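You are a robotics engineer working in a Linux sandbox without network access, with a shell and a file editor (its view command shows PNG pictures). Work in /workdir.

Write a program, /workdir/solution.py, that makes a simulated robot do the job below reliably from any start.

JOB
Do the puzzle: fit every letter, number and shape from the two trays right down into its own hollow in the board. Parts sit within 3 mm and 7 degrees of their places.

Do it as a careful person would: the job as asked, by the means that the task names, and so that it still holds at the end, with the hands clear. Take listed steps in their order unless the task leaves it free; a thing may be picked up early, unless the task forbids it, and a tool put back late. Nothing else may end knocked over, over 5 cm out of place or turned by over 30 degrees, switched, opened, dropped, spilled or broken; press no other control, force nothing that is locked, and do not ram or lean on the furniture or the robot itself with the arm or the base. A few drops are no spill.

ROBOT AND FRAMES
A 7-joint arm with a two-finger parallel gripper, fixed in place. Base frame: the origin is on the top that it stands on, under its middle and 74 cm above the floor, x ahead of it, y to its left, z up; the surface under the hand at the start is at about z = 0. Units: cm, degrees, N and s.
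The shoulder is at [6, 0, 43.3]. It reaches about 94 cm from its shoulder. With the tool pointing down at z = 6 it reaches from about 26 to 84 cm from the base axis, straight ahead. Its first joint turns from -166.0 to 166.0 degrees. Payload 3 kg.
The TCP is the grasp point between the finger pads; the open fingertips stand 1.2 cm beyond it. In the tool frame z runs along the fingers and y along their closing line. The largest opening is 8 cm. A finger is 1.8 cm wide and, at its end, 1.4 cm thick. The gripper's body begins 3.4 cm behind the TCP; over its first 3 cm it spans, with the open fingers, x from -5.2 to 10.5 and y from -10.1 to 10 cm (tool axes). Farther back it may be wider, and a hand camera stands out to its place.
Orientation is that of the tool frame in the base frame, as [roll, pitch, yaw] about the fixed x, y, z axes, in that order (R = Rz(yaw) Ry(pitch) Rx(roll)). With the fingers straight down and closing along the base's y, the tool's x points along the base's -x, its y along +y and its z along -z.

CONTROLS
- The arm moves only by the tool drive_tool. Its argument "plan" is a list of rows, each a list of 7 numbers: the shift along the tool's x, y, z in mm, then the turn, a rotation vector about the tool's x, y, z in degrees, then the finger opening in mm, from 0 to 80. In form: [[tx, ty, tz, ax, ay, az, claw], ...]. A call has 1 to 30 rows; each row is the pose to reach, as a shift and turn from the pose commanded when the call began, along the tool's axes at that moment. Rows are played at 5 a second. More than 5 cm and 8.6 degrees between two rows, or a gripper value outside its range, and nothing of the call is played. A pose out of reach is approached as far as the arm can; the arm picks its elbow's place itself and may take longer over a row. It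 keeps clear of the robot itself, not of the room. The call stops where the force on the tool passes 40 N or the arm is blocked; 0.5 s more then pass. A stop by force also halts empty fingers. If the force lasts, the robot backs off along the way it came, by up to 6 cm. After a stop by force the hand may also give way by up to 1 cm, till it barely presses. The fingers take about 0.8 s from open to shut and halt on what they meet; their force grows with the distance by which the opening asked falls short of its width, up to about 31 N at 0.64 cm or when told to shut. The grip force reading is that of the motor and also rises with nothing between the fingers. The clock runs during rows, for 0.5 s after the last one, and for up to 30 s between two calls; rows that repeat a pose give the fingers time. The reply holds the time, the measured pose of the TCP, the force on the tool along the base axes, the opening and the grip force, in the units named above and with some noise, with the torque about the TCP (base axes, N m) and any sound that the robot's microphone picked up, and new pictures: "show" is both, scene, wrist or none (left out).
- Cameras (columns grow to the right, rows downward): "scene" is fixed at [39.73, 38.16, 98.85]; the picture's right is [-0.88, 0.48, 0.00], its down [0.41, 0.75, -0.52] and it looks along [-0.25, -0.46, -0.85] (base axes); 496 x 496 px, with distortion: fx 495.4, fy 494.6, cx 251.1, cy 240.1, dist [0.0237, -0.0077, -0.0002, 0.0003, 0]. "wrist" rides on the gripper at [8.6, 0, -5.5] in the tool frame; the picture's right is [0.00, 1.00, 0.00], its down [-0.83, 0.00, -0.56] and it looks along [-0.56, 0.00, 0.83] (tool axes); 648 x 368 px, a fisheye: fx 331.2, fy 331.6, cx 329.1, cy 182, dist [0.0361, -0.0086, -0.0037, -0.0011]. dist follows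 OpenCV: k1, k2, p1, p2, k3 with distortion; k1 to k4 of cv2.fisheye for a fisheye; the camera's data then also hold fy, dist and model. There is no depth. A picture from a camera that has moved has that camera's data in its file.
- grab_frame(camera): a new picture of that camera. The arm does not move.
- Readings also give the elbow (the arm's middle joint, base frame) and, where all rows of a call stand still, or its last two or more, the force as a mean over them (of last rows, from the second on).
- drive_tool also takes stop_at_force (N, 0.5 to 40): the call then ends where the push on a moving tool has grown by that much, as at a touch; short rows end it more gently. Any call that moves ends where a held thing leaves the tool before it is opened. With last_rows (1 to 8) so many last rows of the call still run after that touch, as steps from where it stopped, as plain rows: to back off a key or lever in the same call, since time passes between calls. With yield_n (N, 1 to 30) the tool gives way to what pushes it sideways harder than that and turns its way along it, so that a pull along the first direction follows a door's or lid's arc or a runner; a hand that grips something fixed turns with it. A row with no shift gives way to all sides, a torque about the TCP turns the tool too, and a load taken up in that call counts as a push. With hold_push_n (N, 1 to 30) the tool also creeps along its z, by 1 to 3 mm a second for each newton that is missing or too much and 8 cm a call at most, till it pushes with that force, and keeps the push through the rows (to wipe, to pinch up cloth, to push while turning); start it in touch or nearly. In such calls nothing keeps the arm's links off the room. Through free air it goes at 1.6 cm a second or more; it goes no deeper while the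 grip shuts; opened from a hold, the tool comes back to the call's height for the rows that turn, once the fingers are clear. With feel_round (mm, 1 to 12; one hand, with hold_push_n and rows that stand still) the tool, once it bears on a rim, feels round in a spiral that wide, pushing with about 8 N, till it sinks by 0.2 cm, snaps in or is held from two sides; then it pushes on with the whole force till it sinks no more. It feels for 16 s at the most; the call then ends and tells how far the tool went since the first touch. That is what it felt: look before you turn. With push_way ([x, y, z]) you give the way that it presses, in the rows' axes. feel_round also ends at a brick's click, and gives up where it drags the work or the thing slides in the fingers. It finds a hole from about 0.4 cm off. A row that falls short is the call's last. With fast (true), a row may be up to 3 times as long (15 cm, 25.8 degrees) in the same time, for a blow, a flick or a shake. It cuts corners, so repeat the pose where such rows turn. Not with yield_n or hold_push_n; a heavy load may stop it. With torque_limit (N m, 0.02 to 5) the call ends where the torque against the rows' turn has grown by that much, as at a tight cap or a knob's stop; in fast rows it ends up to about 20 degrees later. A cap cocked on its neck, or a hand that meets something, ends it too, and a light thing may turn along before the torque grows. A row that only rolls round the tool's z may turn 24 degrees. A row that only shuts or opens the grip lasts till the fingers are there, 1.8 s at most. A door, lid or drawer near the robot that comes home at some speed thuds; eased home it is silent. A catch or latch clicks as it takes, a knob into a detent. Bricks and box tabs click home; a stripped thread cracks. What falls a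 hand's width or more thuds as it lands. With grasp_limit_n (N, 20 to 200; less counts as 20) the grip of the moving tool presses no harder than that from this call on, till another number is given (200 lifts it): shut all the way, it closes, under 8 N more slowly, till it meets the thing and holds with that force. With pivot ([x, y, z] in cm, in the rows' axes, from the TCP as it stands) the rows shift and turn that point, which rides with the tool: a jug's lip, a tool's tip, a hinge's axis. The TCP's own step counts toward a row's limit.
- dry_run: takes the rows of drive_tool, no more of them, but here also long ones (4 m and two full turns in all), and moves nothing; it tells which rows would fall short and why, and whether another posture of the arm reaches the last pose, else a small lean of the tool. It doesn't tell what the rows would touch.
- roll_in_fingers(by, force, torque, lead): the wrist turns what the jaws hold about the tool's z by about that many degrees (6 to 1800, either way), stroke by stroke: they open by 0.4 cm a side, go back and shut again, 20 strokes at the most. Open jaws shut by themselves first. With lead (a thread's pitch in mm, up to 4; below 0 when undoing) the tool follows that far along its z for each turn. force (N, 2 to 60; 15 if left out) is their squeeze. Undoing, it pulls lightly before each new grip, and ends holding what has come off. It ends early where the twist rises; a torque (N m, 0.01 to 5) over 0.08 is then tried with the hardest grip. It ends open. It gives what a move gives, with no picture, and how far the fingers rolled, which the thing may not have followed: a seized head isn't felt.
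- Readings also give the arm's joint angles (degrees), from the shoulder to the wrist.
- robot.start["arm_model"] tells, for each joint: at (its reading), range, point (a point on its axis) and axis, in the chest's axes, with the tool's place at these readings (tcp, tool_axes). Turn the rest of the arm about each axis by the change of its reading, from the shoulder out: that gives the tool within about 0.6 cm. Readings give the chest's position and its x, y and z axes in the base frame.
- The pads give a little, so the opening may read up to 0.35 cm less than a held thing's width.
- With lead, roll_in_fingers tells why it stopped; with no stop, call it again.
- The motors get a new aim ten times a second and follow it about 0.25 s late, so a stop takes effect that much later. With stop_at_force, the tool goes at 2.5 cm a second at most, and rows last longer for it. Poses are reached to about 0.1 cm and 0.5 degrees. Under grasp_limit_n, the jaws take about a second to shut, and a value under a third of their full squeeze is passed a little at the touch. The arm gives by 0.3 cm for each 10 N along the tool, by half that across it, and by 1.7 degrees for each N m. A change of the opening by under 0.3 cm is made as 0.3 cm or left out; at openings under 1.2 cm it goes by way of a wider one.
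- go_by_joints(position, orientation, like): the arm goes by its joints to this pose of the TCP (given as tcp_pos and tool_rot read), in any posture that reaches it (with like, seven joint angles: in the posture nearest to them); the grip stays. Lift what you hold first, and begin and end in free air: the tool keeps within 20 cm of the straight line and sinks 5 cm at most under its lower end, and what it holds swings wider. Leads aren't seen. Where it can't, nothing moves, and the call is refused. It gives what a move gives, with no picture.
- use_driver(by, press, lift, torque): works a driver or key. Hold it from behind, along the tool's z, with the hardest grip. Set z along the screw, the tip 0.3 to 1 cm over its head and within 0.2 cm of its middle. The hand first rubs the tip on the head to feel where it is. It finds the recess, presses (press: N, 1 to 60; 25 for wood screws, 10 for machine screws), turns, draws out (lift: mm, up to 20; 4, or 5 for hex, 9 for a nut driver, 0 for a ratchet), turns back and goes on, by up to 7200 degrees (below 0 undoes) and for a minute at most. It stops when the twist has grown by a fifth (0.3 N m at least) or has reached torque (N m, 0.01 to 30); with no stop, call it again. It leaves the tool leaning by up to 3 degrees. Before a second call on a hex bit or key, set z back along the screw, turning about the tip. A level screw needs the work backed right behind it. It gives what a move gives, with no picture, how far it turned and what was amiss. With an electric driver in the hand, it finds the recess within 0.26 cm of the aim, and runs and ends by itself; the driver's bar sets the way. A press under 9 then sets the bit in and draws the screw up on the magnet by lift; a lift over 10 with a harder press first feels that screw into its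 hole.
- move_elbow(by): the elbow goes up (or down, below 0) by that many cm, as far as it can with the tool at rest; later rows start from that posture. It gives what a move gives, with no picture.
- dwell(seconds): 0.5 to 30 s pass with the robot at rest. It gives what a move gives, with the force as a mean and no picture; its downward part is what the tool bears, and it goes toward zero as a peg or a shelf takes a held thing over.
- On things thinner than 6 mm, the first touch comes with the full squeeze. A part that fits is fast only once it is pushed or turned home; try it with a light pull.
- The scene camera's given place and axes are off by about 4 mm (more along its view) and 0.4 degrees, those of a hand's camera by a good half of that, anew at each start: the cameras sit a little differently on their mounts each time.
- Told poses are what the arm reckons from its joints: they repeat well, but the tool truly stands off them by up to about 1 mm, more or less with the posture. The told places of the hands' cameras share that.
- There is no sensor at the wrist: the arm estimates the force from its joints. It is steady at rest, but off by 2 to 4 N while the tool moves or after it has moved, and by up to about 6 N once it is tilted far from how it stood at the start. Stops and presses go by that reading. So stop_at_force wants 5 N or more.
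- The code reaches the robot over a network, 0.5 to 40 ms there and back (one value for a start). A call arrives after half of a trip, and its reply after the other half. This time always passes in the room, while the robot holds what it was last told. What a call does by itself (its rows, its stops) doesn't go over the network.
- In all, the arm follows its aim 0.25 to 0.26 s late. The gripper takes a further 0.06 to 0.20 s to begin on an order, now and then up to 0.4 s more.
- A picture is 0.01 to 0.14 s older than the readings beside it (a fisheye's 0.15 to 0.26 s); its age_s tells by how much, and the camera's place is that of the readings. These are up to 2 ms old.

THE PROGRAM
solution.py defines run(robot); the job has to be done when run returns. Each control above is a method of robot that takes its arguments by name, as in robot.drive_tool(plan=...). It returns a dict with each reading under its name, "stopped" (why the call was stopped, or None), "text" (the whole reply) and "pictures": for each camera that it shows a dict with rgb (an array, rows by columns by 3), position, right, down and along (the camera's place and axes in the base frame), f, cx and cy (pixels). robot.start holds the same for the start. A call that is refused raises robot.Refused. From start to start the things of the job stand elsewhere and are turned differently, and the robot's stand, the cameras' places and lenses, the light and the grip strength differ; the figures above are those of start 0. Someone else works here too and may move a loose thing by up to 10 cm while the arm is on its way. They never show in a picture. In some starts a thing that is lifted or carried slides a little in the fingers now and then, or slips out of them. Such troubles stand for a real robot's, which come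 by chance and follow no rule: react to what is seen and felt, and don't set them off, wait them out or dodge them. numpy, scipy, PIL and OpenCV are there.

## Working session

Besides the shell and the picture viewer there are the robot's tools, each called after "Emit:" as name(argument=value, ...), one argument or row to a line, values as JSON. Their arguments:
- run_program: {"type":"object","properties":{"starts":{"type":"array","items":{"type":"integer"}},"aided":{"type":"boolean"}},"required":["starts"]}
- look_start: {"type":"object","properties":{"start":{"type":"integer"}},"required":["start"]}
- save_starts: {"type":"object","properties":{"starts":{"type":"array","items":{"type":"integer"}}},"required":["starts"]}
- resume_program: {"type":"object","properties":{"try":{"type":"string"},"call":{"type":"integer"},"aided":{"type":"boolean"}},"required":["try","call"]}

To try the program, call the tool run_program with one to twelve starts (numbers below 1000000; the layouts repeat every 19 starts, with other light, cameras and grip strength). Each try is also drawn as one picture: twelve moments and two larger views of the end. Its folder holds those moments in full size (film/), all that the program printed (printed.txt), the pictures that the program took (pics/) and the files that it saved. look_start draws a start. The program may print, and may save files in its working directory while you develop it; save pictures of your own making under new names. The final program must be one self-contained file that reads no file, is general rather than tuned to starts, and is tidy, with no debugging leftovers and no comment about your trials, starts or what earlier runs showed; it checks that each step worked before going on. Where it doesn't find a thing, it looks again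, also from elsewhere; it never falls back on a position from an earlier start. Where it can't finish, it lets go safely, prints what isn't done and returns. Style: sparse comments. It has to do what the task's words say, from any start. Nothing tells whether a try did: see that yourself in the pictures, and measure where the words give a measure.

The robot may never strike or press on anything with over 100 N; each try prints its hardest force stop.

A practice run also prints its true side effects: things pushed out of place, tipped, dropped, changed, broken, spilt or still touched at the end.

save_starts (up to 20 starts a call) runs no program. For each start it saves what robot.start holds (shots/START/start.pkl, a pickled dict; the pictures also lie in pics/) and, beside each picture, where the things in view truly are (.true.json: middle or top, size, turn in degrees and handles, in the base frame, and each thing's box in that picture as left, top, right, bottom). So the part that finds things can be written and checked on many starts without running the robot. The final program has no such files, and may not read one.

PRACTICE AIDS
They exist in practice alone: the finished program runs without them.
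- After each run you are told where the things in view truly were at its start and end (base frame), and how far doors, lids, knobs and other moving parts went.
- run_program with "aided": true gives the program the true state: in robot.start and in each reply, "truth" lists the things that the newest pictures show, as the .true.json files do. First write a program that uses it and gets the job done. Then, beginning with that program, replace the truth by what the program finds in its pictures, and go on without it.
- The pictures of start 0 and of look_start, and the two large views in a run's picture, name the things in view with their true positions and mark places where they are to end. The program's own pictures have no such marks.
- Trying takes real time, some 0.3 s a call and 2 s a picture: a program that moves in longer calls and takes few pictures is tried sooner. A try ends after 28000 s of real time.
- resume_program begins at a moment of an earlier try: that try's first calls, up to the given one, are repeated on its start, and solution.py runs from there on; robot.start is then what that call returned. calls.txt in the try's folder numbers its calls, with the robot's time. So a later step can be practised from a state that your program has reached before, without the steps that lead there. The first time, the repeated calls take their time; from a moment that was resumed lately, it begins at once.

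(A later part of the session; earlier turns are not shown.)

```bash
cd /workdir; sed -n 1,520p solution.py
```

```text
"""Fit the letters, numbers and shapes of a wooden puzzle into their hollows.

Lengths are in cm and angles in degrees; a pose is a 4 x 4 matrix in the base frame.
A piece's frame lies in its underside, the board's frame in its top.
"""
from collections import namedtuple
from contextlib import suppress
from copy import copy
from itertools import islice, product

import cv2
import numpy as np
from scipy.ndimage import gaussian_filter1d
from scipy.spatial import cKDTree
from scipy.spatial.transform import Rotation

THICK = 2.0
CENTRE = (0, 0, THICK / 2)
BOARD_HALF = np.array([18.0, 11.8])
BOARD_TOP = 1.6
HOLLOW_DEPTH = 0.6
HOLLOW_PLAY = 0.1
TRAY_FLOOR = 0.5

# Range of hue, least saturation, and the paint on the floor of a hollow.
COLOURS = {
    "yellow": (63, 105, 0.205, (213, 181, 101)),
    "orange": (40, 64, 0.225, (212, 152, 102)),
    "red": (18, 42, 0.17, (180, 100, 90)),
    "pink": (-28, 21, 0.10, (200, 134, 147)),
    "purple": (-80, -25, 0.05, (145, 110, 140)),
    "blue": (-135, -76, 0.05, (105, 115, 145)),
    "green": (125, 205, 0.07, (122, 154, 115)),
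}
WOOD = (220, 198, 158)


# ---------------------------------------------------------------- geometry

def frame(xyz=(0, 0, 0), yaw=0.0, pitch=0.0, roll=0.0):
    pose = np.eye(4)
    pose[:3, :3] = Rotation.from_euler("xyz", [roll, pitch, yaw], degrees=True).as_matrix()
    pose[:3, 3] = xyz
    return pose


def apply(pose, points):
    return np.asarray(points) @ pose[:3, :3].T + pose[:3, 3]


def inverse(pose):
    return np.linalg.inv(pose)


def shifted(pose, by):
    return frame(by) @ pose


def raised(pose, by):
    return shifted(pose, (0, 0, by))


def nudged(pose, change):
    """The pose shifted by change[:3] and turned by change[3:6] about its own origin."""
    out = pose.copy()
    out[:3, :3] = cv2.Rodrigues(np.radians(np.asarray(change[3:6], float)))[0] @ pose[:3, :3]
    out[:3, 3] += change[:3]
    return out


def turned(pose, by):
    """A piece's pose turned about its centre by a rotation vector."""
    return nudged(pose @ frame(CENTRE), [0, 0, 0, *by]) @ inverse(frame(CENTRE))


def turn_between(a, b):
    return Rotation.from_matrix(a[:3, :3].T @ b[:3, :3]).as_rotvec(degrees=True)


def angle_between(a, b):
    return float(np.linalg.norm(turn_between(a, b)))


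def distance(a, b):
    return float(np.linalg.norm(a[:3, 3] - b[:3, 3]))


def azimuth(way):
    return float(np.degrees(np.arctan2(way[1], way[0])))


def heading(pose):
    return azimuth(pose[:3, 0])


def slant(pose):
    return float(np.degrees(np.arccos(np.clip(pose[2, 2], -1, 1))))


def on_edge(pose):
    return 55 < slant(pose) < 125


def wrap(angle, low=-180.0, period=360.0):
    return (angle - low) % period + low


def at_height(points, z):
    return np.concatenate([points, np.full((*points.shape[:-1], 1), float(z))], axis=-1)


def lattice(*axes):
    return np.stack(np.meshgrid(*axes), axis=-1).reshape(-1, len(axes)).astype(float)


def hidden(points, eye, boxes):
    """Which points a box (pose, low corner, high corner) hides from the eye."""
    out = np.zeros(len(points), bool)
    for pose, low, high in boxes:
        back = inverse(pose)
        start = apply(back, eye)
        way = apply(back, points) - start + 1e-9
        a, b = (np.array(low) - start) / way, (np.array(high) - start) / way
        enter, leave = np.minimum(a, b).max(axis=1), np.maximum(a, b).min(axis=1)
        out |= (enter < leave) & (enter < 1) & (leave > 0)
    return out


# ---------------------------------------------------------------- the puzzle

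Grip = namedtuple("Grip", "middle angle width cost")


def arc(x, y, rx, ry, start=0, end=360):
    t = np.radians(np.linspace(start, end, 60))
    return list(zip(x + rx * np.cos(t), y + ry * np.sin(t)))


def polygon(radii, first=90):
    t = np.radians(first + np.linspace(0, 360, len(radii) + 1))
    r = np.array([*radii, radii[0]])
    return list(zip(r * np.cos(t), r * np.sin(t)))


class Shape:
    """A piece drawn as strokes with a round pen; one that fits in several turns is solid."""

    STEP, SPAN = 0.04, 3.6

    def __init__(self, name, colour, home, strokes, pen=0.5, turns=1):
        self.name, self.colour, self.pen, self.turns = name, colour, pen, turns
        self.home = frame((*home, -HOLLOW_DEPTH))
        self.spine = cKDTree(np.vstack([
            np.linspace(a, b, int(np.hypot(a[0] - b[0], a[1] - b[1]) / 0.02) + 2)
            for stroke in strokes for a, b in zip(stroke, stroke[1:])]))
        self.axis = np.arange(-self.SPAN, self.SPAN + 1e-6, self.STEP)
        self.field = self.spine.query(lattice(self.axis, self.axis))[0].reshape(len(self.axis), -1)
        if turns > 1:
            core = np.zeros(self.field.shape, np.uint8)
            cv2.fillPoly(core, [self.cells(np.array(strokes[0]))], 1)
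            self.field[core > 0] = 0
        self.field -= pen
        self.reversible = any(np.abs(self.field - np.flip(self.field, axis)).max() < 0.08 for axis in (0, 1))
        self.loops = self.trace(0, cv2.RETR_LIST)
        self.outline = np.vstack(self.loops)
        self.body = np.vstack([at_height(self.outline[::2], z) for z in (0, THICK)])
        self.wall = np.vstack([at_height(self.outline, z) for z in np.linspace(0, THICK, 11)])
        self.edge, self.normal = self.with_normals(self.outline, 0)
        self.rim_loop = self.trace(HOLLOW_PLAY, cv2.RETR_EXTERNAL)[0]
        self.rim, self.rim_normal = self.with_normals(self.rim_loop[::2], HOLLOW_PLAY)
        self.area = (self.field < 0).sum() * self.STEP ** 2
        self.grips = self.find_grips()

    def cells(self, points):
        return np.round((points + self.SPAN) / self.STEP).astype(np.int32)

    def clearance(self, points):
        """Signed distance of points, given in the piece's frame, from the piece."""
        inner = np.clip(points[..., :2], -self.SPAN, self.SPAN)
        cell = self.cells(inner)
        flat = self.field[cell[..., 1], cell[..., 0]] + np.linalg.norm(points[..., :2] - inner, axis=-1)
        return np.maximum(flat, np.abs(points[..., 2] - THICK / 2) - THICK / 2)

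    def outward(self, points):
        reach, index = self.spine.query(points)
        foot = self.spine.data[index]
        return foot, (points - foot) / reach[:, None]

    def trace(self, level, mode):
        found = cv2.findContours((self.field < level).astype(np.uint8), mode, cv2.CHAIN_APPROX_NONE)[0]
        loops = [self.outward(self.axis[loop[::2, 0]]) for loop in found]
        return [foot + normal * (self.pen + level) for foot, normal in loops]

    def with_normals(self, points, level):
        normal = self.outward(points)[1]
        smooth = self.spine.query(points + 0.12 * normal)[0] > self.pen + level + 0.11
        return points[smooth], normal[smooth]

    def box(self, pose, margin=0.1):
        return pose, self.body.min(axis=0) - margin, self.body.max(axis=0) + margin

    def alike(self, pose):
        """The poses that look the same as this one."""
        return [pose @ frame(yaw=360 * k / self.turns) for k in range(self.turns)]

    def nearest(self, pose, to):
        return min(self.alike(pose), key=lambda other: angle_between(other, to))

    def find_grips(self):
        """Places where both pads bear squarely on the piece and face each other."""
        found = []
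        for angle in range(0, 180, 2):
            turn = frame(yaw=angle)[:2, :2]
            x, y = (self.outline @ turn).T
            for offset in np.arange(-1.8, 1.81, 0.15):
                pad, finger = np.abs(x - offset) < 0.55, np.abs(x - offset) < 1.25
                if not pad.any():
                    continue
                low, high = y[pad].min(), y[pad].max()
                if y[finger].max() > high + 0.025 or y[finger].min() < low - 0.025 or high - low < 1.5:
                    continue
                a, b = x[finger & (y > high - 0.03)], x[finger & (y < low + 0.03)]
                skew = max(0, abs(np.median(a) - np.median(b)) - max(np.ptp(a), np.ptp(b)) / 2 + 0.2)
                if skew > 0.2 * (high - low) or max(np.abs(a - offset).min(), np.abs(b - offset).min()) > 0.35:
                    continue
                flat = min(max(np.ptp(a), np.ptp(b)), 1.8)
                astray = max(abs(np.median(a) - offset), abs(np.median(b) - offset))
                cost = (8 * skew / (high - low) + 0.6 * (1.8 - flat) + 4 * max(0, 0.65 - flat)
                        + 0.8 * astray + 0.3 * abs(offset))
                found.append(Grip(turn @ [offset, (low + high) / 2], angle, high - low, cost))
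        kept, period = [], 360 / np.lcm(2, self.turns)
        for grip in sorted(found, key=lambda g: g.cost):
            if grip.cost < 3 and all(abs(wrap(grip.angle - g.angle, -period / 2, period)) > 11 for g in kept):
                kept.append(grip)
        return kept


def make_shapes():
    return [
        Shape("A", "pink", (-13.68, 7.39), [[(-1.79, -2.2), (0, 2.2), (1.79, -2.2)], [(-1.2, -0.9), (1.2, -0.9)]]),
        Shape("B", "yellow", (-7.01, 7.39), [
            [(-1.35, 0.1), (-1.35, 2.2), *arc(-0.03, 1.15, 1.1, 1.05, 90, -90), (-1.35, 0.1),
             *arc(0.19, -1.05, 1.17, 1.15, 90, -90), (-1.35, -2.2), (-1.35, 0.1)]]),
        Shape("C", "green", (-0.49, 7.39), [arc(0.3, 0, 1.89, 2.2, 48, 312)]),
        Shape("a", "red", (-13.66, -0.6), [arc(-0.01, 0, 1.34, 1.34), [(1.36, -1.38), (1.36, 1.38)]]),
        Shape("b", "orange", (-7.1, 0), [arc(0.02, -0.86, 1.34, 1.34), [(-1.37, -2.2), (-1.37, 2.2)]]),
        Shape("c", "blue", (-0.55, -0.6), [arc(0.27, 0, 1.39, 1.39, 53, 307)]),
        Shape("1", "purple", (-13.59, -7.4), [
            [(-1.07, 1.29), (0.01, 2.2), (0.01, -2.2)], [(-1.08, -2.2), (1.08, -2.2)]]),
        Shape("2", "blue", (-7.08, -7.4), [[*arc(0, 0.95, 1.23, 1.25, 160, -43), (-1.28, -2.2), (1.28, -2.2)]]),
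        Shape("3", "red", (-0.38, -7.4), [
            [*arc(-0.1, 1.15, 1.19, 1.05, 150, -90), (-0.39, 0.1), *arc(-0.1, -1.05, 1.29, 1.15, 90, -150)]]),
        Shape("circle", "orange", (6.51, 3.99), [arc(0, 0, 1.8, 1.8)], pen=0.39, turns=24),
        Shape("triangle", "green", (13.31, 3.39), [polygon([2.385] * 3)], pen=0.39, turns=3),
        Shape("square", "yellow", (6.51, -4.0), [polygon([2.225] * 4, 45)], pen=0.42, turns=4),
        Shape("star", "pink", (13.3, -4.21), [polygon([2.286, 1.06] * 5)], pen=0.29, turns=5),
    ]


# ---------------------------------------------------------------- seeing

Sighting = namedtuple("Sighting", "pose support count")
ANYHOW = (0.5, 0.5, 0.5, 8, 8, 8)


def chroma(rgb):
    share = np.asarray(rgb, np.float32) + 2
    red, green, blue = np.moveaxis(share / share.sum(axis=-1, keepdims=True), -1, 0)
    return np.stack([0.707 * (red - green), 0.408 * (red + green - 2 * blue)], axis=-1)


class View:
    """A picture with its camera model and the boxes that stand in its way."""

    def __init__(self, picture, mount=np.eye(4), boxes=()):
        u, _, v = np.linalg.svd(np.array([picture["right"], picture["down"], picture["along"]], float).T)
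        self.told = frame(picture["position"])
        self.told[:3, :3] = u @ v
        self.set_mount(mount)
        self.boxes = list(boxes)
        self.rgb = np.asarray(picture["rgb"], np.float32)
        self.focal = np.array([picture["f"], picture.get("fy", picture["f"])], float)
        self.centre = np.array([picture["cx"], picture["cy"]], float)
        self.lens = np.array(picture.get("dist", np.zeros(5)), float)
        self.fisheye = picture.get("model") == "fisheye"
        smooth = cv2.GaussianBlur(self.rgb, (0, 0), 0.8)
        self.chroma = chroma(smooth)
        self.bright = smooth.max(axis=-1)
        self.light = smooth.sum(axis=-1)
        self.paints = {}

    def set_mount(self, mount):
        self.pose = self.told @ mount
        self.eye = self.pose[:3, 3]

    def displaced(self, pixels):
        view = copy(self)
        view.centre = self.centre + pixels
        return view

    def project(self, points):
        x, y, z = np.moveaxis((points - self.eye) @ self.pose[:3, :3], -1, 0)
        k = self.lens
        if self.fisheye:
            radius = np.hypot(x, y) + 1e-9
            angle = np.minimum(np.arctan2(radius, z), 1.35)
            a2 = angle ** 2
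            gain = angle * (1 + a2 * (k[0] + a2 * (k[1] + a2 * (k[2] + a2 * k[3])))) / radius
            x, y = x * gain, y * gain
        else:
            x, y = x / np.maximum(z, 1e-3), y / np.maximum(z, 1e-3)
            r2 = np.minimum(x * x + y * y, 2)
            gain = 1 + r2 * (k[0] + r2 * (k[1] + r2 * k[4]))
            x, y = (x * gain + 2 * k[2] * x * y + k[3] * (r2 + 2 * x * x),
                    y * gain + 2 * k[3] * x * y + k[2] * (r2 + 2 * y * y))
        return np.stack([x, y], axis=-1) * self.focal + self.centre

    def ground(self, pixel, z):
        """Where the ray through a pixel meets the height z, or None."""
        undistort = cv2.fisheye.undistortPoints if self.fisheye else cv2.undistortPoints
        flat = (np.array(pixel, float) - self.centre) / self.focal
        ray = self.pose[:3, :3] @ [*undistort(flat.reshape(1, 1, 2), np.eye(3), self.lens).ravel(), 1]
        if ray[2] > -0.35 * np.linalg.norm(ray):
            return None
        return self.eye + ray * (z - self.eye[2]) / ray[2]

    def shows(self, points, boxes=(), border=4):
        pixel = self.project(points)
        size = np.array(self.rgb.shape[1::-1])
        inside = ((pixel > border) & (pixel < size - 1 - border)).all(axis=-1)
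        return inside & ~hidden(points, self.eye, self.boxes + list(boxes))

    def paint(self, colour):
        """How much each pixel looks like a piece of this colour, from 0 to 1."""
        if colour not in self.paints:
            low, high, least, _ = COLOURS[colour]
            # A sheen makes a piece lighter and paler.
            least = np.clip(least * 460 / (self.light + 1), min(least, 0.14), least)
            x, y = self.chroma[..., 0] - 0.005, self.chroma[..., 1] - 0.008
            off = np.abs(wrap(np.degrees(np.arctan2(y, x)) - (low + high) / 2))
            self.paints[colour] = (np.clip(((high - low) / 2 - off) / 4 + 0.5, 0, 1)
                                   * np.clip((np.hypot(x, y) - least) / 0.04 + 0.5, 0, 1)
                                   * np.clip((self.bright - 22) / 16, 0, 1)).astype(np.float32)
        return self.paints[colour]

    def covered(self, things):
        """The pixels that these things, each a set of points, take up."""
        mask = np.zeros(self.bright.shape, np.float32)
        for points in things:
            if self.shows(points, border=0).any():
                cv2.fillConvexPoly(mask, cv2.convexHull(np.round(self.project(points)).astype(np.int32)), 1.0)
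        return cv2.dilate(mask, np.ones((5, 5)))


def sample(image, pixels, method=cv2.INTER_LINEAR):
    pixels = np.clip(pixels, -1e4, 1e4).astype(np.float32)
    return cv2.remap(image, pixels[..., 0], pixels[..., 1], method, borderMode=cv2.BORDER_REPLICATE)


def find_edges(view, pose, points, normals, reach, strength):
    """Search across a model outline for its edge: pixel, outward direction and strength."""
    pixel = view.project(apply(pose, points))
    along = view.project(apply(pose, points + 0.01 * np.cross([0, 0, 1], normals))) - pixel
    out = view.project(apply(pose, points + 0.01 * normals)) - pixel
    across = along[:, ::-1] * [1, -1] / np.linalg.norm(along, axis=1, keepdims=True)
    across *= np.where((across * out).sum(axis=1) < 0, -1, 1)[:, None]
    steps = np.arange(-reach - 0.5, reach + 0.51, 0.5)
    line = pixel[:, None] + steps[:, None] * across[:, None]
    half = 0.5 * across[:, None]
    slope = (sample(view.rgb, line + half, cv2.INTER_CUBIC) - sample(view.rgb, line - half, cv2.INTER_CUBIC))
    score = strength(gaussian_filter1d(slope, 1.0, axis=1, mode="nearest"), line, across[:, None])
    before, middle, after = score[:, :-2], score[:, 1:-1], score[:, 2:]
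    peaks = np.where((middle >= before) & (middle > after), middle, 0)
    best = (peaks * np.exp(-0.5 * (steps[1:-1] / reach) ** 2)).argmax(axis=1)
    a, b, c, peak = (v[np.arange(len(points)), best] for v in (before, middle, after, peaks))
    offset = steps[1:-1][best] + np.clip(0.25 * (a - c) / np.minimum(a - 2 * b + c, -1e-6), -0.25, 0.25)
    return pixel + offset[:, None] * across, across, peak


def solve(misfit, change, spread, weights, scale):
    """Robust Gauss-Newton steps on edge misfits in pixels, held near zero by the spread."""
    steps = np.eye(len(change)) * 1e-3
    now = misfit(change)
    slope = np.stack([(misfit(change + step) - now) / 1e-3 for step in steps], axis=1)
    prior = np.diag(1 / np.asarray(spread, float) ** 2)
    step = np.zeros(len(change))
    for _ in range(6):
        weight = 0.25 * weights / (1 + ((now + slope @ step) / scale) ** 2) ** 2
        step = np.linalg.solve(slope.T @ (slope * weight[:, None]) + prior,
                               -slope.T @ (weight * now) - prior @ change)
    return change + step


def rim_edges(view, board, shapes, reach, boxes=()):
    """The rims of the shapes' hollows: board points, pixels, directions and whether found."""
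    points = at_height(np.vstack([s.rim + s.home[:2, 3] for s in shapes]), 0)
    normals = at_height(np.vstack([s.rim_normal for s in shapes]), 0)
    way = apply(board, points) - view.eye
    seen = view.shows(apply(board, points), boxes, reach + 2) & (-way[:, 2] > 0.5 * np.linalg.norm(way, axis=1))
    if not seen.any():
        return points[seen], np.zeros((0, 2)), np.zeros((0, 2)), np.zeros(0, bool)
    pixel, across, peak = find_edges(view, board, points[seen], normals[seen], reach,
                                     lambda slope, line, way: slope @ [0.2, 0.4, 0.4])
    return points[seen], pixel, across, peak > 2.5


def fit_board(view, board, shapes, spread, reaches, boxes=()):
    change, now, close = np.zeros(7), board, np.zeros(0, bool)
    for reach in reaches:
        points, pixel, across, found = rim_edges(view, now, shapes, reach, boxes)
        if found.sum() < 15:
            return Sighting(board, 0.0, len(found))

        def misfit(c):
            return ((view.project(apply(nudged(board, c), points)) - pixel) * across).sum(axis=1) + c[6]

        change = solve(misfit, change, [*spread, 0.3], found, max(1.0, 0.7 * reach))
        now, close = nudged(board, change), found & (np.abs(misfit(change)) < 1.0)
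    return Sighting(now, close.mean(), len(close))


def calibrate(views, board, shapes):
    """The hand camera's true place on its mount, and the board, from several views of it."""
    def aligned(c):
        for view in views:
            view.set_mount(nudged(np.eye(4), c[6:12]))
        return [view.displaced(by) for view, by in zip(views, c[13:].reshape(-1, 2))]

    # The board's pose, the mount, a bias of the edges and a shift of each picture.
    spread = [1, 1, 0.06, 0.05, 0.05, 2] + [0.25] * 6 + [0.3] + [1, 1] * len(views)
    change = np.zeros(len(spread))
    for reach in (8, 5, 3, 2, 2):
        edges = [rim_edges(view, nudged(board, change), shapes, reach) for view in aligned(change)]
        found = np.concatenate([e[3] for e in edges])

        def misfit(c):
            return np.concatenate([((view.project(apply(nudged(board, c), points)) - pixel) * across).sum(axis=1)
                                   for view, (points, pixel, across, _) in zip(aligned(c), edges)]) + c[12]

        change = solve(misfit, change, spread, found, max(1.0, 0.7 * reach))
        close = found & (np.abs(misfit(change)) < 1.0)
    support = close.sum() / max(len(close), 1)
    return nudged(np.eye(4), change[6:12]), Sighting(nudged(board, change), support, len(close))


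def spot_board(view, shapes):
    """The board's rough pose from its pattern of colours, or None."""
    scale, middle, half = 2.5, np.array([35.0, 0.0]), 160

    def off_wood(colour):
        off = colour - chroma(WOOD)
        return off / np.maximum(np.linalg.norm(off, axis=-1, keepdims=True), 0.1)

    size = np.round(BOARD_HALF * scale).astype(int) - 2
    pattern = np.zeros((2 * size[1] + 1, 2 * size[0] + 1, 2), np.float32)
    for shape in shapes:
        loop = np.round(((shape.rim_loop + shape.home[:2, 3]) * scale + size) * 16).astype(np.int32)
        cv2.fillPoly(pattern, [loop], off_wood(chroma(COLOURS[shape.colour][3])).tolist(), shift=4)
    pattern = cv2.GaussianBlur(pattern, (0, 0), 0.7)
    pattern -= pattern.mean(axis=(0, 1))
    axis = np.arange(-half, half + 1) / scale
    points = at_height(lattice(axis, axis) + middle, BOARD_TOP - 0.2)
    plan = off_wood(sample(view.chroma, view.project(points).reshape(len(axis), -1, 2)))
    plan *= view.shows(points).reshape(len(axis), -1, 1)
    best = (0.25, None)
    for yaw in range(0, 360, 3):
        turned = cv2.warpAffine(plan, cv2.getRotationMatrix2D((half, half), yaw, 1), plan.shape[:2])
        _, score, _, corner = cv2.minMaxLoc(cv2.matchTemplate(turned, pattern, cv2.TM_CCORR))
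        score /= (pattern ** 2).sum()
        if score > best[0]:
            place = (corner + size - half) / scale
            best = (score, frame((*middle, BOARD_TOP), yaw) @ frame((*place, 0)))
    return best[1]


def visible_edges(view, shape, pose, boxes):
    """Points of a piece's upper and lower edge in view, which lie on its silhouette, and which may be faint."""
    points = np.vstack([at_height(shape.edge - 0.02 * shape.normal, z) for z in (0.03, THICK - 0.03)])
    normals = at_height(np.vstack([shape.normal] * 2), 0)
    sight = apply(inverse(pose), view.eye) - points
    span = np.linalg.norm(sight, axis=1)
    sight /= span[:, None]
    wall = (sight * normals).sum(axis=1)
    face = sight[:, 2] * (points[:, 2] - THICK / 2) > 0
    steps = np.arange(0.2, 4.5, 0.25)[:, None, None] * sight
    beside = points + 0.12 * normals + (points - [0, 0, THICK / 2]) * [0, 0, 0.04]
    covered = (shape.clearance(beside + steps) < 0).any(axis=0)
    backed = (shape.clearance(beside - steps) < 0).any(axis=0)
    wall_pixels = wall * THICK * view.focal[0] / span
    keep = (face | (wall > 0)) & ~covered & ~((wall_pixels > 0) & (wall_pixels < 3))
    keep &= view.shows(apply(pose, points), boxes)
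    outer = (face != (wall > 0)) & ~backed
    # A wall seen at a grazing angle blends into its surroundings.
    faint = ~face & (wall < 0.2)
    return points[keep], normals[keep], outer[keep], faint[keep]


def piece_edges(view, shape, pose, reach, boxes):
    """A piece's edges in a view: points, pixels, directions, whether found, whether outer; or None."""
    points, normals, outer, faint = visible_edges(view, shape, pose, boxes)
    if (outer & ~faint).sum() < 20:
        return None
    paint = view.paint(shape.colour)

    def strength(slope, line, way):
        inside = np.minimum(sample(paint, line - 1.5 * way), sample(paint, line - 3 * way))
        outside = sample(paint, line + 2.5 * way)
        likely = np.where(outer[:, None], 0.12 + inside * (1 - 0.85 * outside), 0.1 + inside * outside)
        return np.linalg.norm(slope, axis=-1) * gaussian_filter1d(likely, 2.5, axis=1, mode="nearest")

    pixel, across, peak = find_edges(view, pose, points, normals, reach, strength)
    found = peak > np.where(outer, 3.0, 2.0)
    return [part[found | ~faint] for part in (points, pixel, across, found, outer)]


def fit_piece(views, shape, guess, spread, reaches, boxes=(), axes=np.eye(3)):
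    """Fit a piece near the guess; support is the share of its silhouette met in the worst view."""
    def placed(c):
        return turned(shifted(guess, axes @ c[:3]), axes @ c[3:6])
```

Emit:
run_program(
  starts=[312,313,314,315,316,317,318],
)

```text
start 312: the program ran to its end; ended at 410 s after 341 calls; force stops 0; side effects: none; picture: runs/016_start312/film.png
truly, at the start (base frame, cm): puzzle board middle [25.6, 16.9, 0.8], turned -90.0 degrees; capital a piece middle [20.8, -9.9, 1.5], turned -70.0 degrees; capital b piece middle [30.5, 43.8, 1.5], turned -125.0 degrees; capital c piece middle [28.6, -20.9, 1.5], turned -42.0 degrees; small a piece middle [38.8, 44.4, 1.5], turned -104.0 degrees; small b piece middle [38.0, -11.2, 1.5], turned -61.0 degrees; small c piece middle [20.9, 55.7, 1.5], turned -145.0 degrees; number one piece middle [37.2, -21.7, 1.5], turned -79.0 degrees; number two piece middle [38.7, 57.9, 1.5], turned -114.0 degrees; number three piece middle [30.0, -13.7, 1.5], turned 106.0 degrees; circle piece middle [21.7, 45.2, 1.5], turned -87.0 degrees; triangle piece middle [30.4, 57.7, 1.5], turned -66.0 degrees; square piece middle [20.0, -20.3, 1.5], turned -125.0 degrees; star piece middle [35.0, 50.9, 1.5], turned -75.0 degrees; right puzzle tray middle [29.0, -15.7, 0.8], turned -94.0 degrees; green lead middle [29.1, -34.0, 0.3]
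truly, at the end (base frame, cm): puzzle board middle [25.6, 16.9, 0.8], turned -90.0 degrees; capital a piece middle [33.1, 30.5, 2.0], turned -90.0 degrees; capital b piece middle [33.0, 23.8, 2.0], turned -90.0 degrees; capital c piece middle [33.0, 17.3, 2.0], turned -91.0 degrees; small a piece middle [25.0, 30.5, 2.0], turned -90.0 degrees; small b piece middle [25.6, 23.9, 2.0], turned -89.0 degrees; small c piece middle [24.9, 17.3, 2.0], turned -91.0 degrees; number one piece middle [18.2, 30.5, 2.0], turned -90.0 degrees; number two piece middle [18.2, 23.9, 2.0], turned -91.0 degrees; number three piece middle [18.1, 17.3, 2.0], turned -91.0 degrees; circle piece middle [29.4, 10.3, 2.0], turned -135.0 degrees; triangle piece middle [29.4, 3.5, 2.0], turned -91.0 degrees; square piece middle [21.6, 10.3, 2.0], turned -90.0 degrees; star piece middle [21.3, 3.3, 2.0], turned -162.0 degrees; left puzzle tray middle [30.2, 50.6, 0.8], turned -87.0 degrees
All pieces are in their hollows.

start 313: the program ran to its end; ended at 417 s after 352 calls; force stops 0; side effects: none; picture: runs/016_start313/film.png
truly, at the start (base frame, cm): puzzle board middle [28.2, -21.1, 0.8], turned -93.0 degrees; capital a piece middle [21.5, -50.4, 1.5], turned -66.0 degrees; capital b piece middle [31.0, 4.1, 1.5], turned -128.0 degrees; capital c piece middle [30.2, -60.8, 1.5], turned -38.0 degrees; small a piece middle [39.2, 4.4, 1.5], turned -107.0 degrees; small b piece middle [38.7, -50.3, 1.5], turned -57.0 degrees; small c piece middle [21.9, 16.5, 1.5], turned -148.0 degrees; number one piece middle [38.9, -60.8, 1.5], turned -75.0 degrees; number two piece middle [39.8, 17.8, 1.5], turned -117.0 degrees; number three piece middle [30.2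, -50.4, 1.5], turned -46.0 degrees; circle piece middle [22.2, 6.0, 1.5], turned -90.0 degrees; triangle piece middle [31.6, 18.0, 1.5], turned -69.0 degrees; square piece middle [21.6, -60.8, 1.5], turned -121.0 degrees; star piece middle [35.8, 11.0, 1.5], turned -78.0 degrees; right puzzle tray middle [30.2, -55.5, 0.8], turned -90.0 degrees; green plug middle [17.7, -72.7, 0.6], turned -90.0 degrees
truly, at the end (base frame, cm): puzzle board middle [28.2, -21.1, 0.8], turned -93.0 degrees; capital a piece middle [36.4, -8.0, 2.0], turned -93.0 degrees; capital b piece middle [36.1, -14.7, 2.0], turned -92.0 degrees; capital c piece middle [35.7, -21.2, 2.0], turned -94.0 degrees; small a piece middle [28.4, -7.6, 2.0], turned -93.0 degrees; small b piece middle [28.6, -14.2, 2.0], turned -93.0 degrees; small c piece middle [27.7, -20.7, 2.0], turned -94.0 degrees; number one piece middle [21.6, -7.3, 2.0], turned -94.0 degrees; number two piece middle [21.3, -13.8, 2.0], turned -93.0 degrees; number three piece middle [20.9, -20.4, 2.0], turned -93.0 degrees; circle piece middle [31.9, -27.9, 2.0], turned -166.0 degrees; triangle piece middle [30.5, -35.2, 2.0], turned 147.0 degrees; square piece middle [23.9, -27.6, 2.0], turned -93.0 degrees; star piece middle [23.4, -34.5, 2.0], turned -165.0 degrees; left puzzle tray middle [31.0, 11.0, 0.8], turned -90.0 degrees
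A: it slipped out of the fingers
All pieces are in their hollows.

start 314: the program ran to its end; ended at 409 s after 344 calls; force stops 0; side effects: none; picture: runs/016_start314/film.png
truly, at the start (base frame, cm): puzzle board middle [32.4, -7.9, 0.8], turned -136.0 degrees; capital a piece middle [6.2, -23.8, 1.5], turned -106.0 degrees; capital b piece middle [52.0, 10.3, 1.5], turned -166.0 degrees; capital c piece middle [6.5, -35.1, 1.5], turned -34.0 degrees; small a piece middle [58.6, 5.4, 1.5], turned -145.0 degrees; small b piece middle [19.4, -34.8, 1.5], turned -97.0 degrees; small c piece middle [52.6, 25.7, 1.5], turned 174.0 degrees; number one piece middle [12.7, -42.9, 1.5], turned -115.0 degrees; number two piece middle [67.4, 15.6, 1.5], turned -155.0 degrees; number three piece middle [12.8, -29.4, 1.5], turned -86.0 degrees; circle piece middle [46.3, 17.2, 1.5], turned -128.0 degrees; triangle piece middle [61.1, 20.8, 1.5], turned -107.0 degrees; square piece middle [-0.5, -31.8, 1.5], turned -161.0 degrees; star piece middle [60.1, 12.7, 1.5], turned -116.0 degrees; left puzzle tray middle [56.3, 15.7, 0.8], turned -128.0 degrees; yellow lead middle [70.1, 28.9, 0.3]
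truly, at the end (base frame, cm): puzzle board middle [32.3, -7.9, 0.8], turned -136.0 degrees; capital a piece middle [47.3, -3.9, 2.0], turned -136.0 degrees; capital b piece middle [42.5, -8.5, 2.0], turned -136.0 degrees; capital c piece middle [37.8, -13.0, 2.0], turned -137.0 degrees; small a piece middle [41.8, 1.9, 2.0], turned -137.0 degrees; small b piece middle [37.4, -3.0, 2.0], turned -136.0 degrees; small c piece middle [32.3, -7.2, 2.0], turned -137.0 degrees; number one piece middle [37.0, 6.7, 2.0], turned -137.0 degrees; number two piece middle [32.3, 2.3, 2.0], turned -136.0 degrees; number three piece middle [27.5, -2.4, 2.0], turned -136.0 degrees; circle piece middle [30.2, -15.4, 2.0], turned 178.0 degrees; triangle piece middle [25.4, -20.0, 2.0], turned -137.0 degrees; square piece middle [24.9, -9.6, 2.0], turned -136.0 degrees; star piece middle [19.9, -14.3, 2.0], turned -137.0 degrees; left puzzle tray middle [56.3, 15.7, 0.8], turned -128.0 degrees
c: it slipped out of the fingers
All pieces are in their hollows.

start 315: the program ran to its end; ended at 448 s after 365 calls; force stops 0; side effects: none; picture: runs/016_start315/film.png
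truly, at the start (base frame, cm): puzzle board middle [38.0, 0.4, 0.8], turned -137.0 degrees; capital a piece middle [16.0, -15.7, 1.5], turned -111.0 degrees; capital b piece middle [60.4, 16.7, 1.5], turned -177.0 degrees; capital c piece middle [13.4, -27.9, 1.5], turned 123.0 degrees; small a piece middle [66.0, 10.6, 1.5], turned -156.0 degrees; small b piece middle [28.1, -27.8, 1.5], turned -102.0 degrees; small c piece middle [63.8, 31.6, 1.5], turned 163.0 degrees; number one piece middle [20.7, -35.3, 1.5], turned -120.0 degrees; number two piece middle [76.5, 19.0, 1.5], turned -166.0 degrees; number three piece middle [19.9, -23.0, 1.5], turned 91.0 degrees; circle piece middle [56.0, 24.5, 1.5], turned -139.0 degrees; triangle piece middle [71.2, 25.3, 1.5], turned -118.0 degrees; square piece middle [8.6, -23.1, 1.5], turned -166.0 degrees; star piece middle [68.8, 17.6, 1.5], turned -127.0 degrees; right puzzle tray middle [18.4, -25.5, 0.8], turned -135.0 degrees
truly, at the end (base frame, cm): puzzle board middle [38.0, 0.4, 0.8], turned -137.0 degrees; capital a piece middle [53.0, 4.3, 2.0], turned -137.0 degrees; capital b piece middle [48.2, -0.3, 2.0], turned -136.0 degrees; capital c piece middle [43.3, -4.8, 2.0], turned -137.0 degrees; small a piece middle [47.5, 10.1, 2.0], turned -137.0 degrees; small b piece middle [43.1, 5.2, 2.0], turned -137.0 degrees; small c piece middle [38.0, 1.1, 2.0], turned -137.0 degrees; number one piece middle [42.8, 14.9, 2.0], turned -137.0 degrees; number two piece middle [38.0, 10.6, 2.0], turned -137.0 degrees; number three piece middle [33.2, 6.0, 2.0], turned -137.0 degrees; circle piece middle [35.9, -7.0, 2.0], turned 176.0 degrees; triangle piece middle [31.0, -11.7, 2.0], turned -137.0 degrees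; square piece middle [30.5, -1.2, 2.0], turned -47.0 degrees; star piece middle [25.3, -5.9, 2.0], turned 151.0 degrees; left puzzle tray middle [65.6, 21.1, 0.8], turned -139.0 degrees
1: it does not lie where it was seen
All pieces are in their hollows.

start 316: the program ran to its end; ended at 419 s after 345 calls; force stops 0; side effects: none; picture: runs/016_start316/film.png
truly, at the start (base frame, cm): puzzle board middle [37.6, 1.4, 0.8], turned -138.0 degrees; capital a piece middle [15.5, -15.6, 1.5], turned -110.0 degrees; capital b piece middle [60.2, 16.3, 1.5], turned -178.0 degrees; capital c piece middle [14.6, -29.1, 1.5], turned -82.0 degrees; small a piece middle [65.7, 10.1, 1.5], turned -157.0 degrees; small b piece middle [28.0, -27.5, 1.5], turned -101.0 degrees; small c piece middle [63.8, 31.2, 1.5], turned 162.0 degrees; number one piece middle [20.8, -35.1, 1.5], turned -119.0 degrees; number two piece middle [76.4, 18.4, 1.5], turned -167.0 degrees; number three piece middle [20.7, -23.5, 1.5], turned 9.0 degrees; circle piece middle [56.0, 24.1, 1.5], turned -140.0 degrees; triangle piece middle [71.2, 24.8, 1.5], turned -119.0 degrees; square piece middle [8.4, -23.2, 1.5], turned -165.0 degrees; star piece middle [68.6, 17.0, 1.5], turned -128.0 degrees; right puzzle tray middle [18.2, -25.3, 0.8], turned -134.0 degrees
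truly, at the end (base frame, cm): puzzle board middle [37.6, 1.4, 0.8], turned -138.0 degrees; capital a piece middle [52.7, 5.1, 2.0], turned -138.0 degrees; capital b piece middle [47.8, 0.6, 2.0], turned -137.0 degrees; capital c piece middle [42.9, -3.8, 2.0], turned -138.0 degrees; small a piece middle [47.3, 11.0, 2.0], turned -137.0 degrees; small b piece middle [42.7, 6.2, 2.0], turned -137.0 degrees; small c piece middle [37.5, 2.2, 2.0], turned -138.0 degrees; number one piece middle [42.6, 16.0, 2.0], turned -138.0 degrees; number two piece middle [37.8, 11.6, 2.0], turned -138.0 degrees; number three piece middle [32.9, 7.0, 2.0], turned -138.0 degrees; circle piece middle [35.4, -6.0, 2.0], turned 172.0 degrees; triangle piece middle [30.4, -10.6, 2.0], turned -137.0 degrees; square piece middle [30.1, -0.1, 2.0], turned -47.0 degrees; star piece middle [24.7, -4.8, 2.0], turned 151.0 degrees; left puzzle tray middle [65.5, 20.7, 0.8], turned -140.0 degrees
All pieces are in their hollows.

start 317: the program ran to its end; ended at 419 s after 353 calls; force stops 0; side effects: none; picture: runs/016_start317/film.png
truly, at the start (base frame, cm): puzzle board middle [33.8, -8.9, 0.8], turned -131.0 degrees; capital a piece middle [8.9, -22.8, 1.5], turned -111.0 degrees; capital b piece middle [52.6, 10.5, 1.5], turned -174.0 degrees; capital c piece middle [7.6, -36.2, 1.5], turned -83.0 degrees; small a piece middle [58.6, 4.8, 1.5], turned -153.0 degrees; small b piece middle [21.1, -34.9, 1.5], turned -102.0 degrees; small c piece middle [55.2, 25.6, 1.5], turned 166.0 degrees; number one piece middle [13.7, -42.4, 1.5], turned -120.0 degrees; number two piece middle [68.6, 13.8, 1.5], turned -163.0 degrees; number three piece middle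 [15.0, -28.9, 1.5], turned -91.0 degrees; circle piece middle [47.8, 18.1, 1.5], turned -136.0 degrees; triangle piece middle [63.0, 19.8, 1.5], turned -115.0 degrees; square piece middle [1.5, -30.1, 1.5], turned -166.0 degrees; star piece middle [61.0, 11.9, 1.5], turned -124.0 degrees
truly, at the end (base frame, cm): puzzle board middle [33.8, -8.9, 0.8], turned -131.0 degrees; capital a piece middle [48.3, -3.6, 2.0], turned -131.0 degrees; capital b piece middle [43.9, -8.6, 2.0], turned -130.0 degrees; capital c piece middle [39.6, -13.5, 2.0], turned -132.0 degrees; small a piece middle [42.4, 1.6, 2.0], turned -131.0 degrees; small b piece middle [38.5, -3.7, 2.0], turned -131.0 degrees; small c piece middle [33.7, -8.1, 2.0], turned -132.0 degrees; number one piece middle [37.2, 6.1, 2.0], turned -132.0 degrees; number two piece middle [32.9, 1.3, 2.0], turned -131.0 degrees; number three piece middle [28.5, -3.7, 2.0], turned -131.0 degrees; circle piece middle [32.4, -16.5, 2.0], turned 176.0 degrees; triangle piece middle [27.9, -21.6, 2.0], turned -132.0 degrees; square piece middle [26.5, -11.2, 2.0], turned -132.0 degrees; star piece middle [21.7, -16.3, 2.0], turned 156.0 degrees; left puzzle tray middle [57.6, 15.3, 0.8], turned -136.0 degrees
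All pieces are in their hollows.

start 318: the program ran to its end; ended at 403 s after 336 calls; force stops 0; side effects: none; picture: runs/016_start318/film.png
truly, at the start (base frame, cm): puzzle board middle [32.7, 8.5, 0.8], turned -91.0 degrees; capital a piece middle [22.5, -19.3, 1.5], turned -70.0 degrees; capital b piece middle [28.6, 34.1, 1.5], turned -126.0 degrees; capital c piece middle [30.4, -30.2, 1.5], turned -42.0 degrees; small a piece middle [36.9, 34.6, 1.5], turned -105.0 degrees; small b piece middle [39.7, -20.4, 1.5], turned -61.0 degrees; small c piece middle [19.2, 46.2, 1.5], turned -146.0 degrees; number one piece middle [39.0, -30.9, 1.5], turned -79.0 degrees; number two piece middle [37.1, 48.0, 1.5], turned -115.0 degrees; number three piece middle [31.1, -19.9, 1.5], turned -50.0 degrees; circle piece middle [19.8, 35.7, 1.5], turned -88.0 degrees; triangle piece middle [28.8, 48.0, 1.5], turned -67.0 degrees; square piece middle [21.8, -29.6, 1.5], turned -125.0 degrees; star piece middle [33.3, 41.1, 1.5], turned -76.0 degrees; right puzzle tray middle [30.7, -25.0, 0.8], turned -94.0 degrees
truly, at the end (base frame, cm): puzzle board middle [32.7, 8.5, 0.8], turned -91.0 degrees; capital a piece middle [40.3, 22.0, 2.0], turned -91.0 degrees; capital b piece middle [40.2, 15.3, 2.0], turned -90.0 degrees; capital c piece middle [40.2, 8.7, 2.0], turned -90.0 degrees; small a piece middle [32.4, 22.1, 2.0], turned -91.0 degrees; small b piece middle [32.9, 15.5, 2.0], turned -90.0 degrees; small c piece middle [32.2, 8.9, 2.0], turned -91.0 degrees; number one piece middle [25.5, 22.0, 2.0], turned -90.0 degrees; number two piece middle [25.4, 15.6, 2.0], turned -91.0 degrees; number three piece middle [25.3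, 8.9, 2.0], turned -90.0 degrees; circle piece middle [36.6, 1.8, 2.0], turned -165.0 degrees; triangle piece middle [36.5, -5.0, 2.0], turned -91.0 degrees; square piece middle [28.7, 2.0, 2.0], turned -91.0 degrees; star piece middle [28.5, -5.1, 2.0], turned -163.0 degrees; right puzzle tray middle [30.7, -25.0, 0.8], turned -94.0 degrees
All pieces are in their hollows.
```

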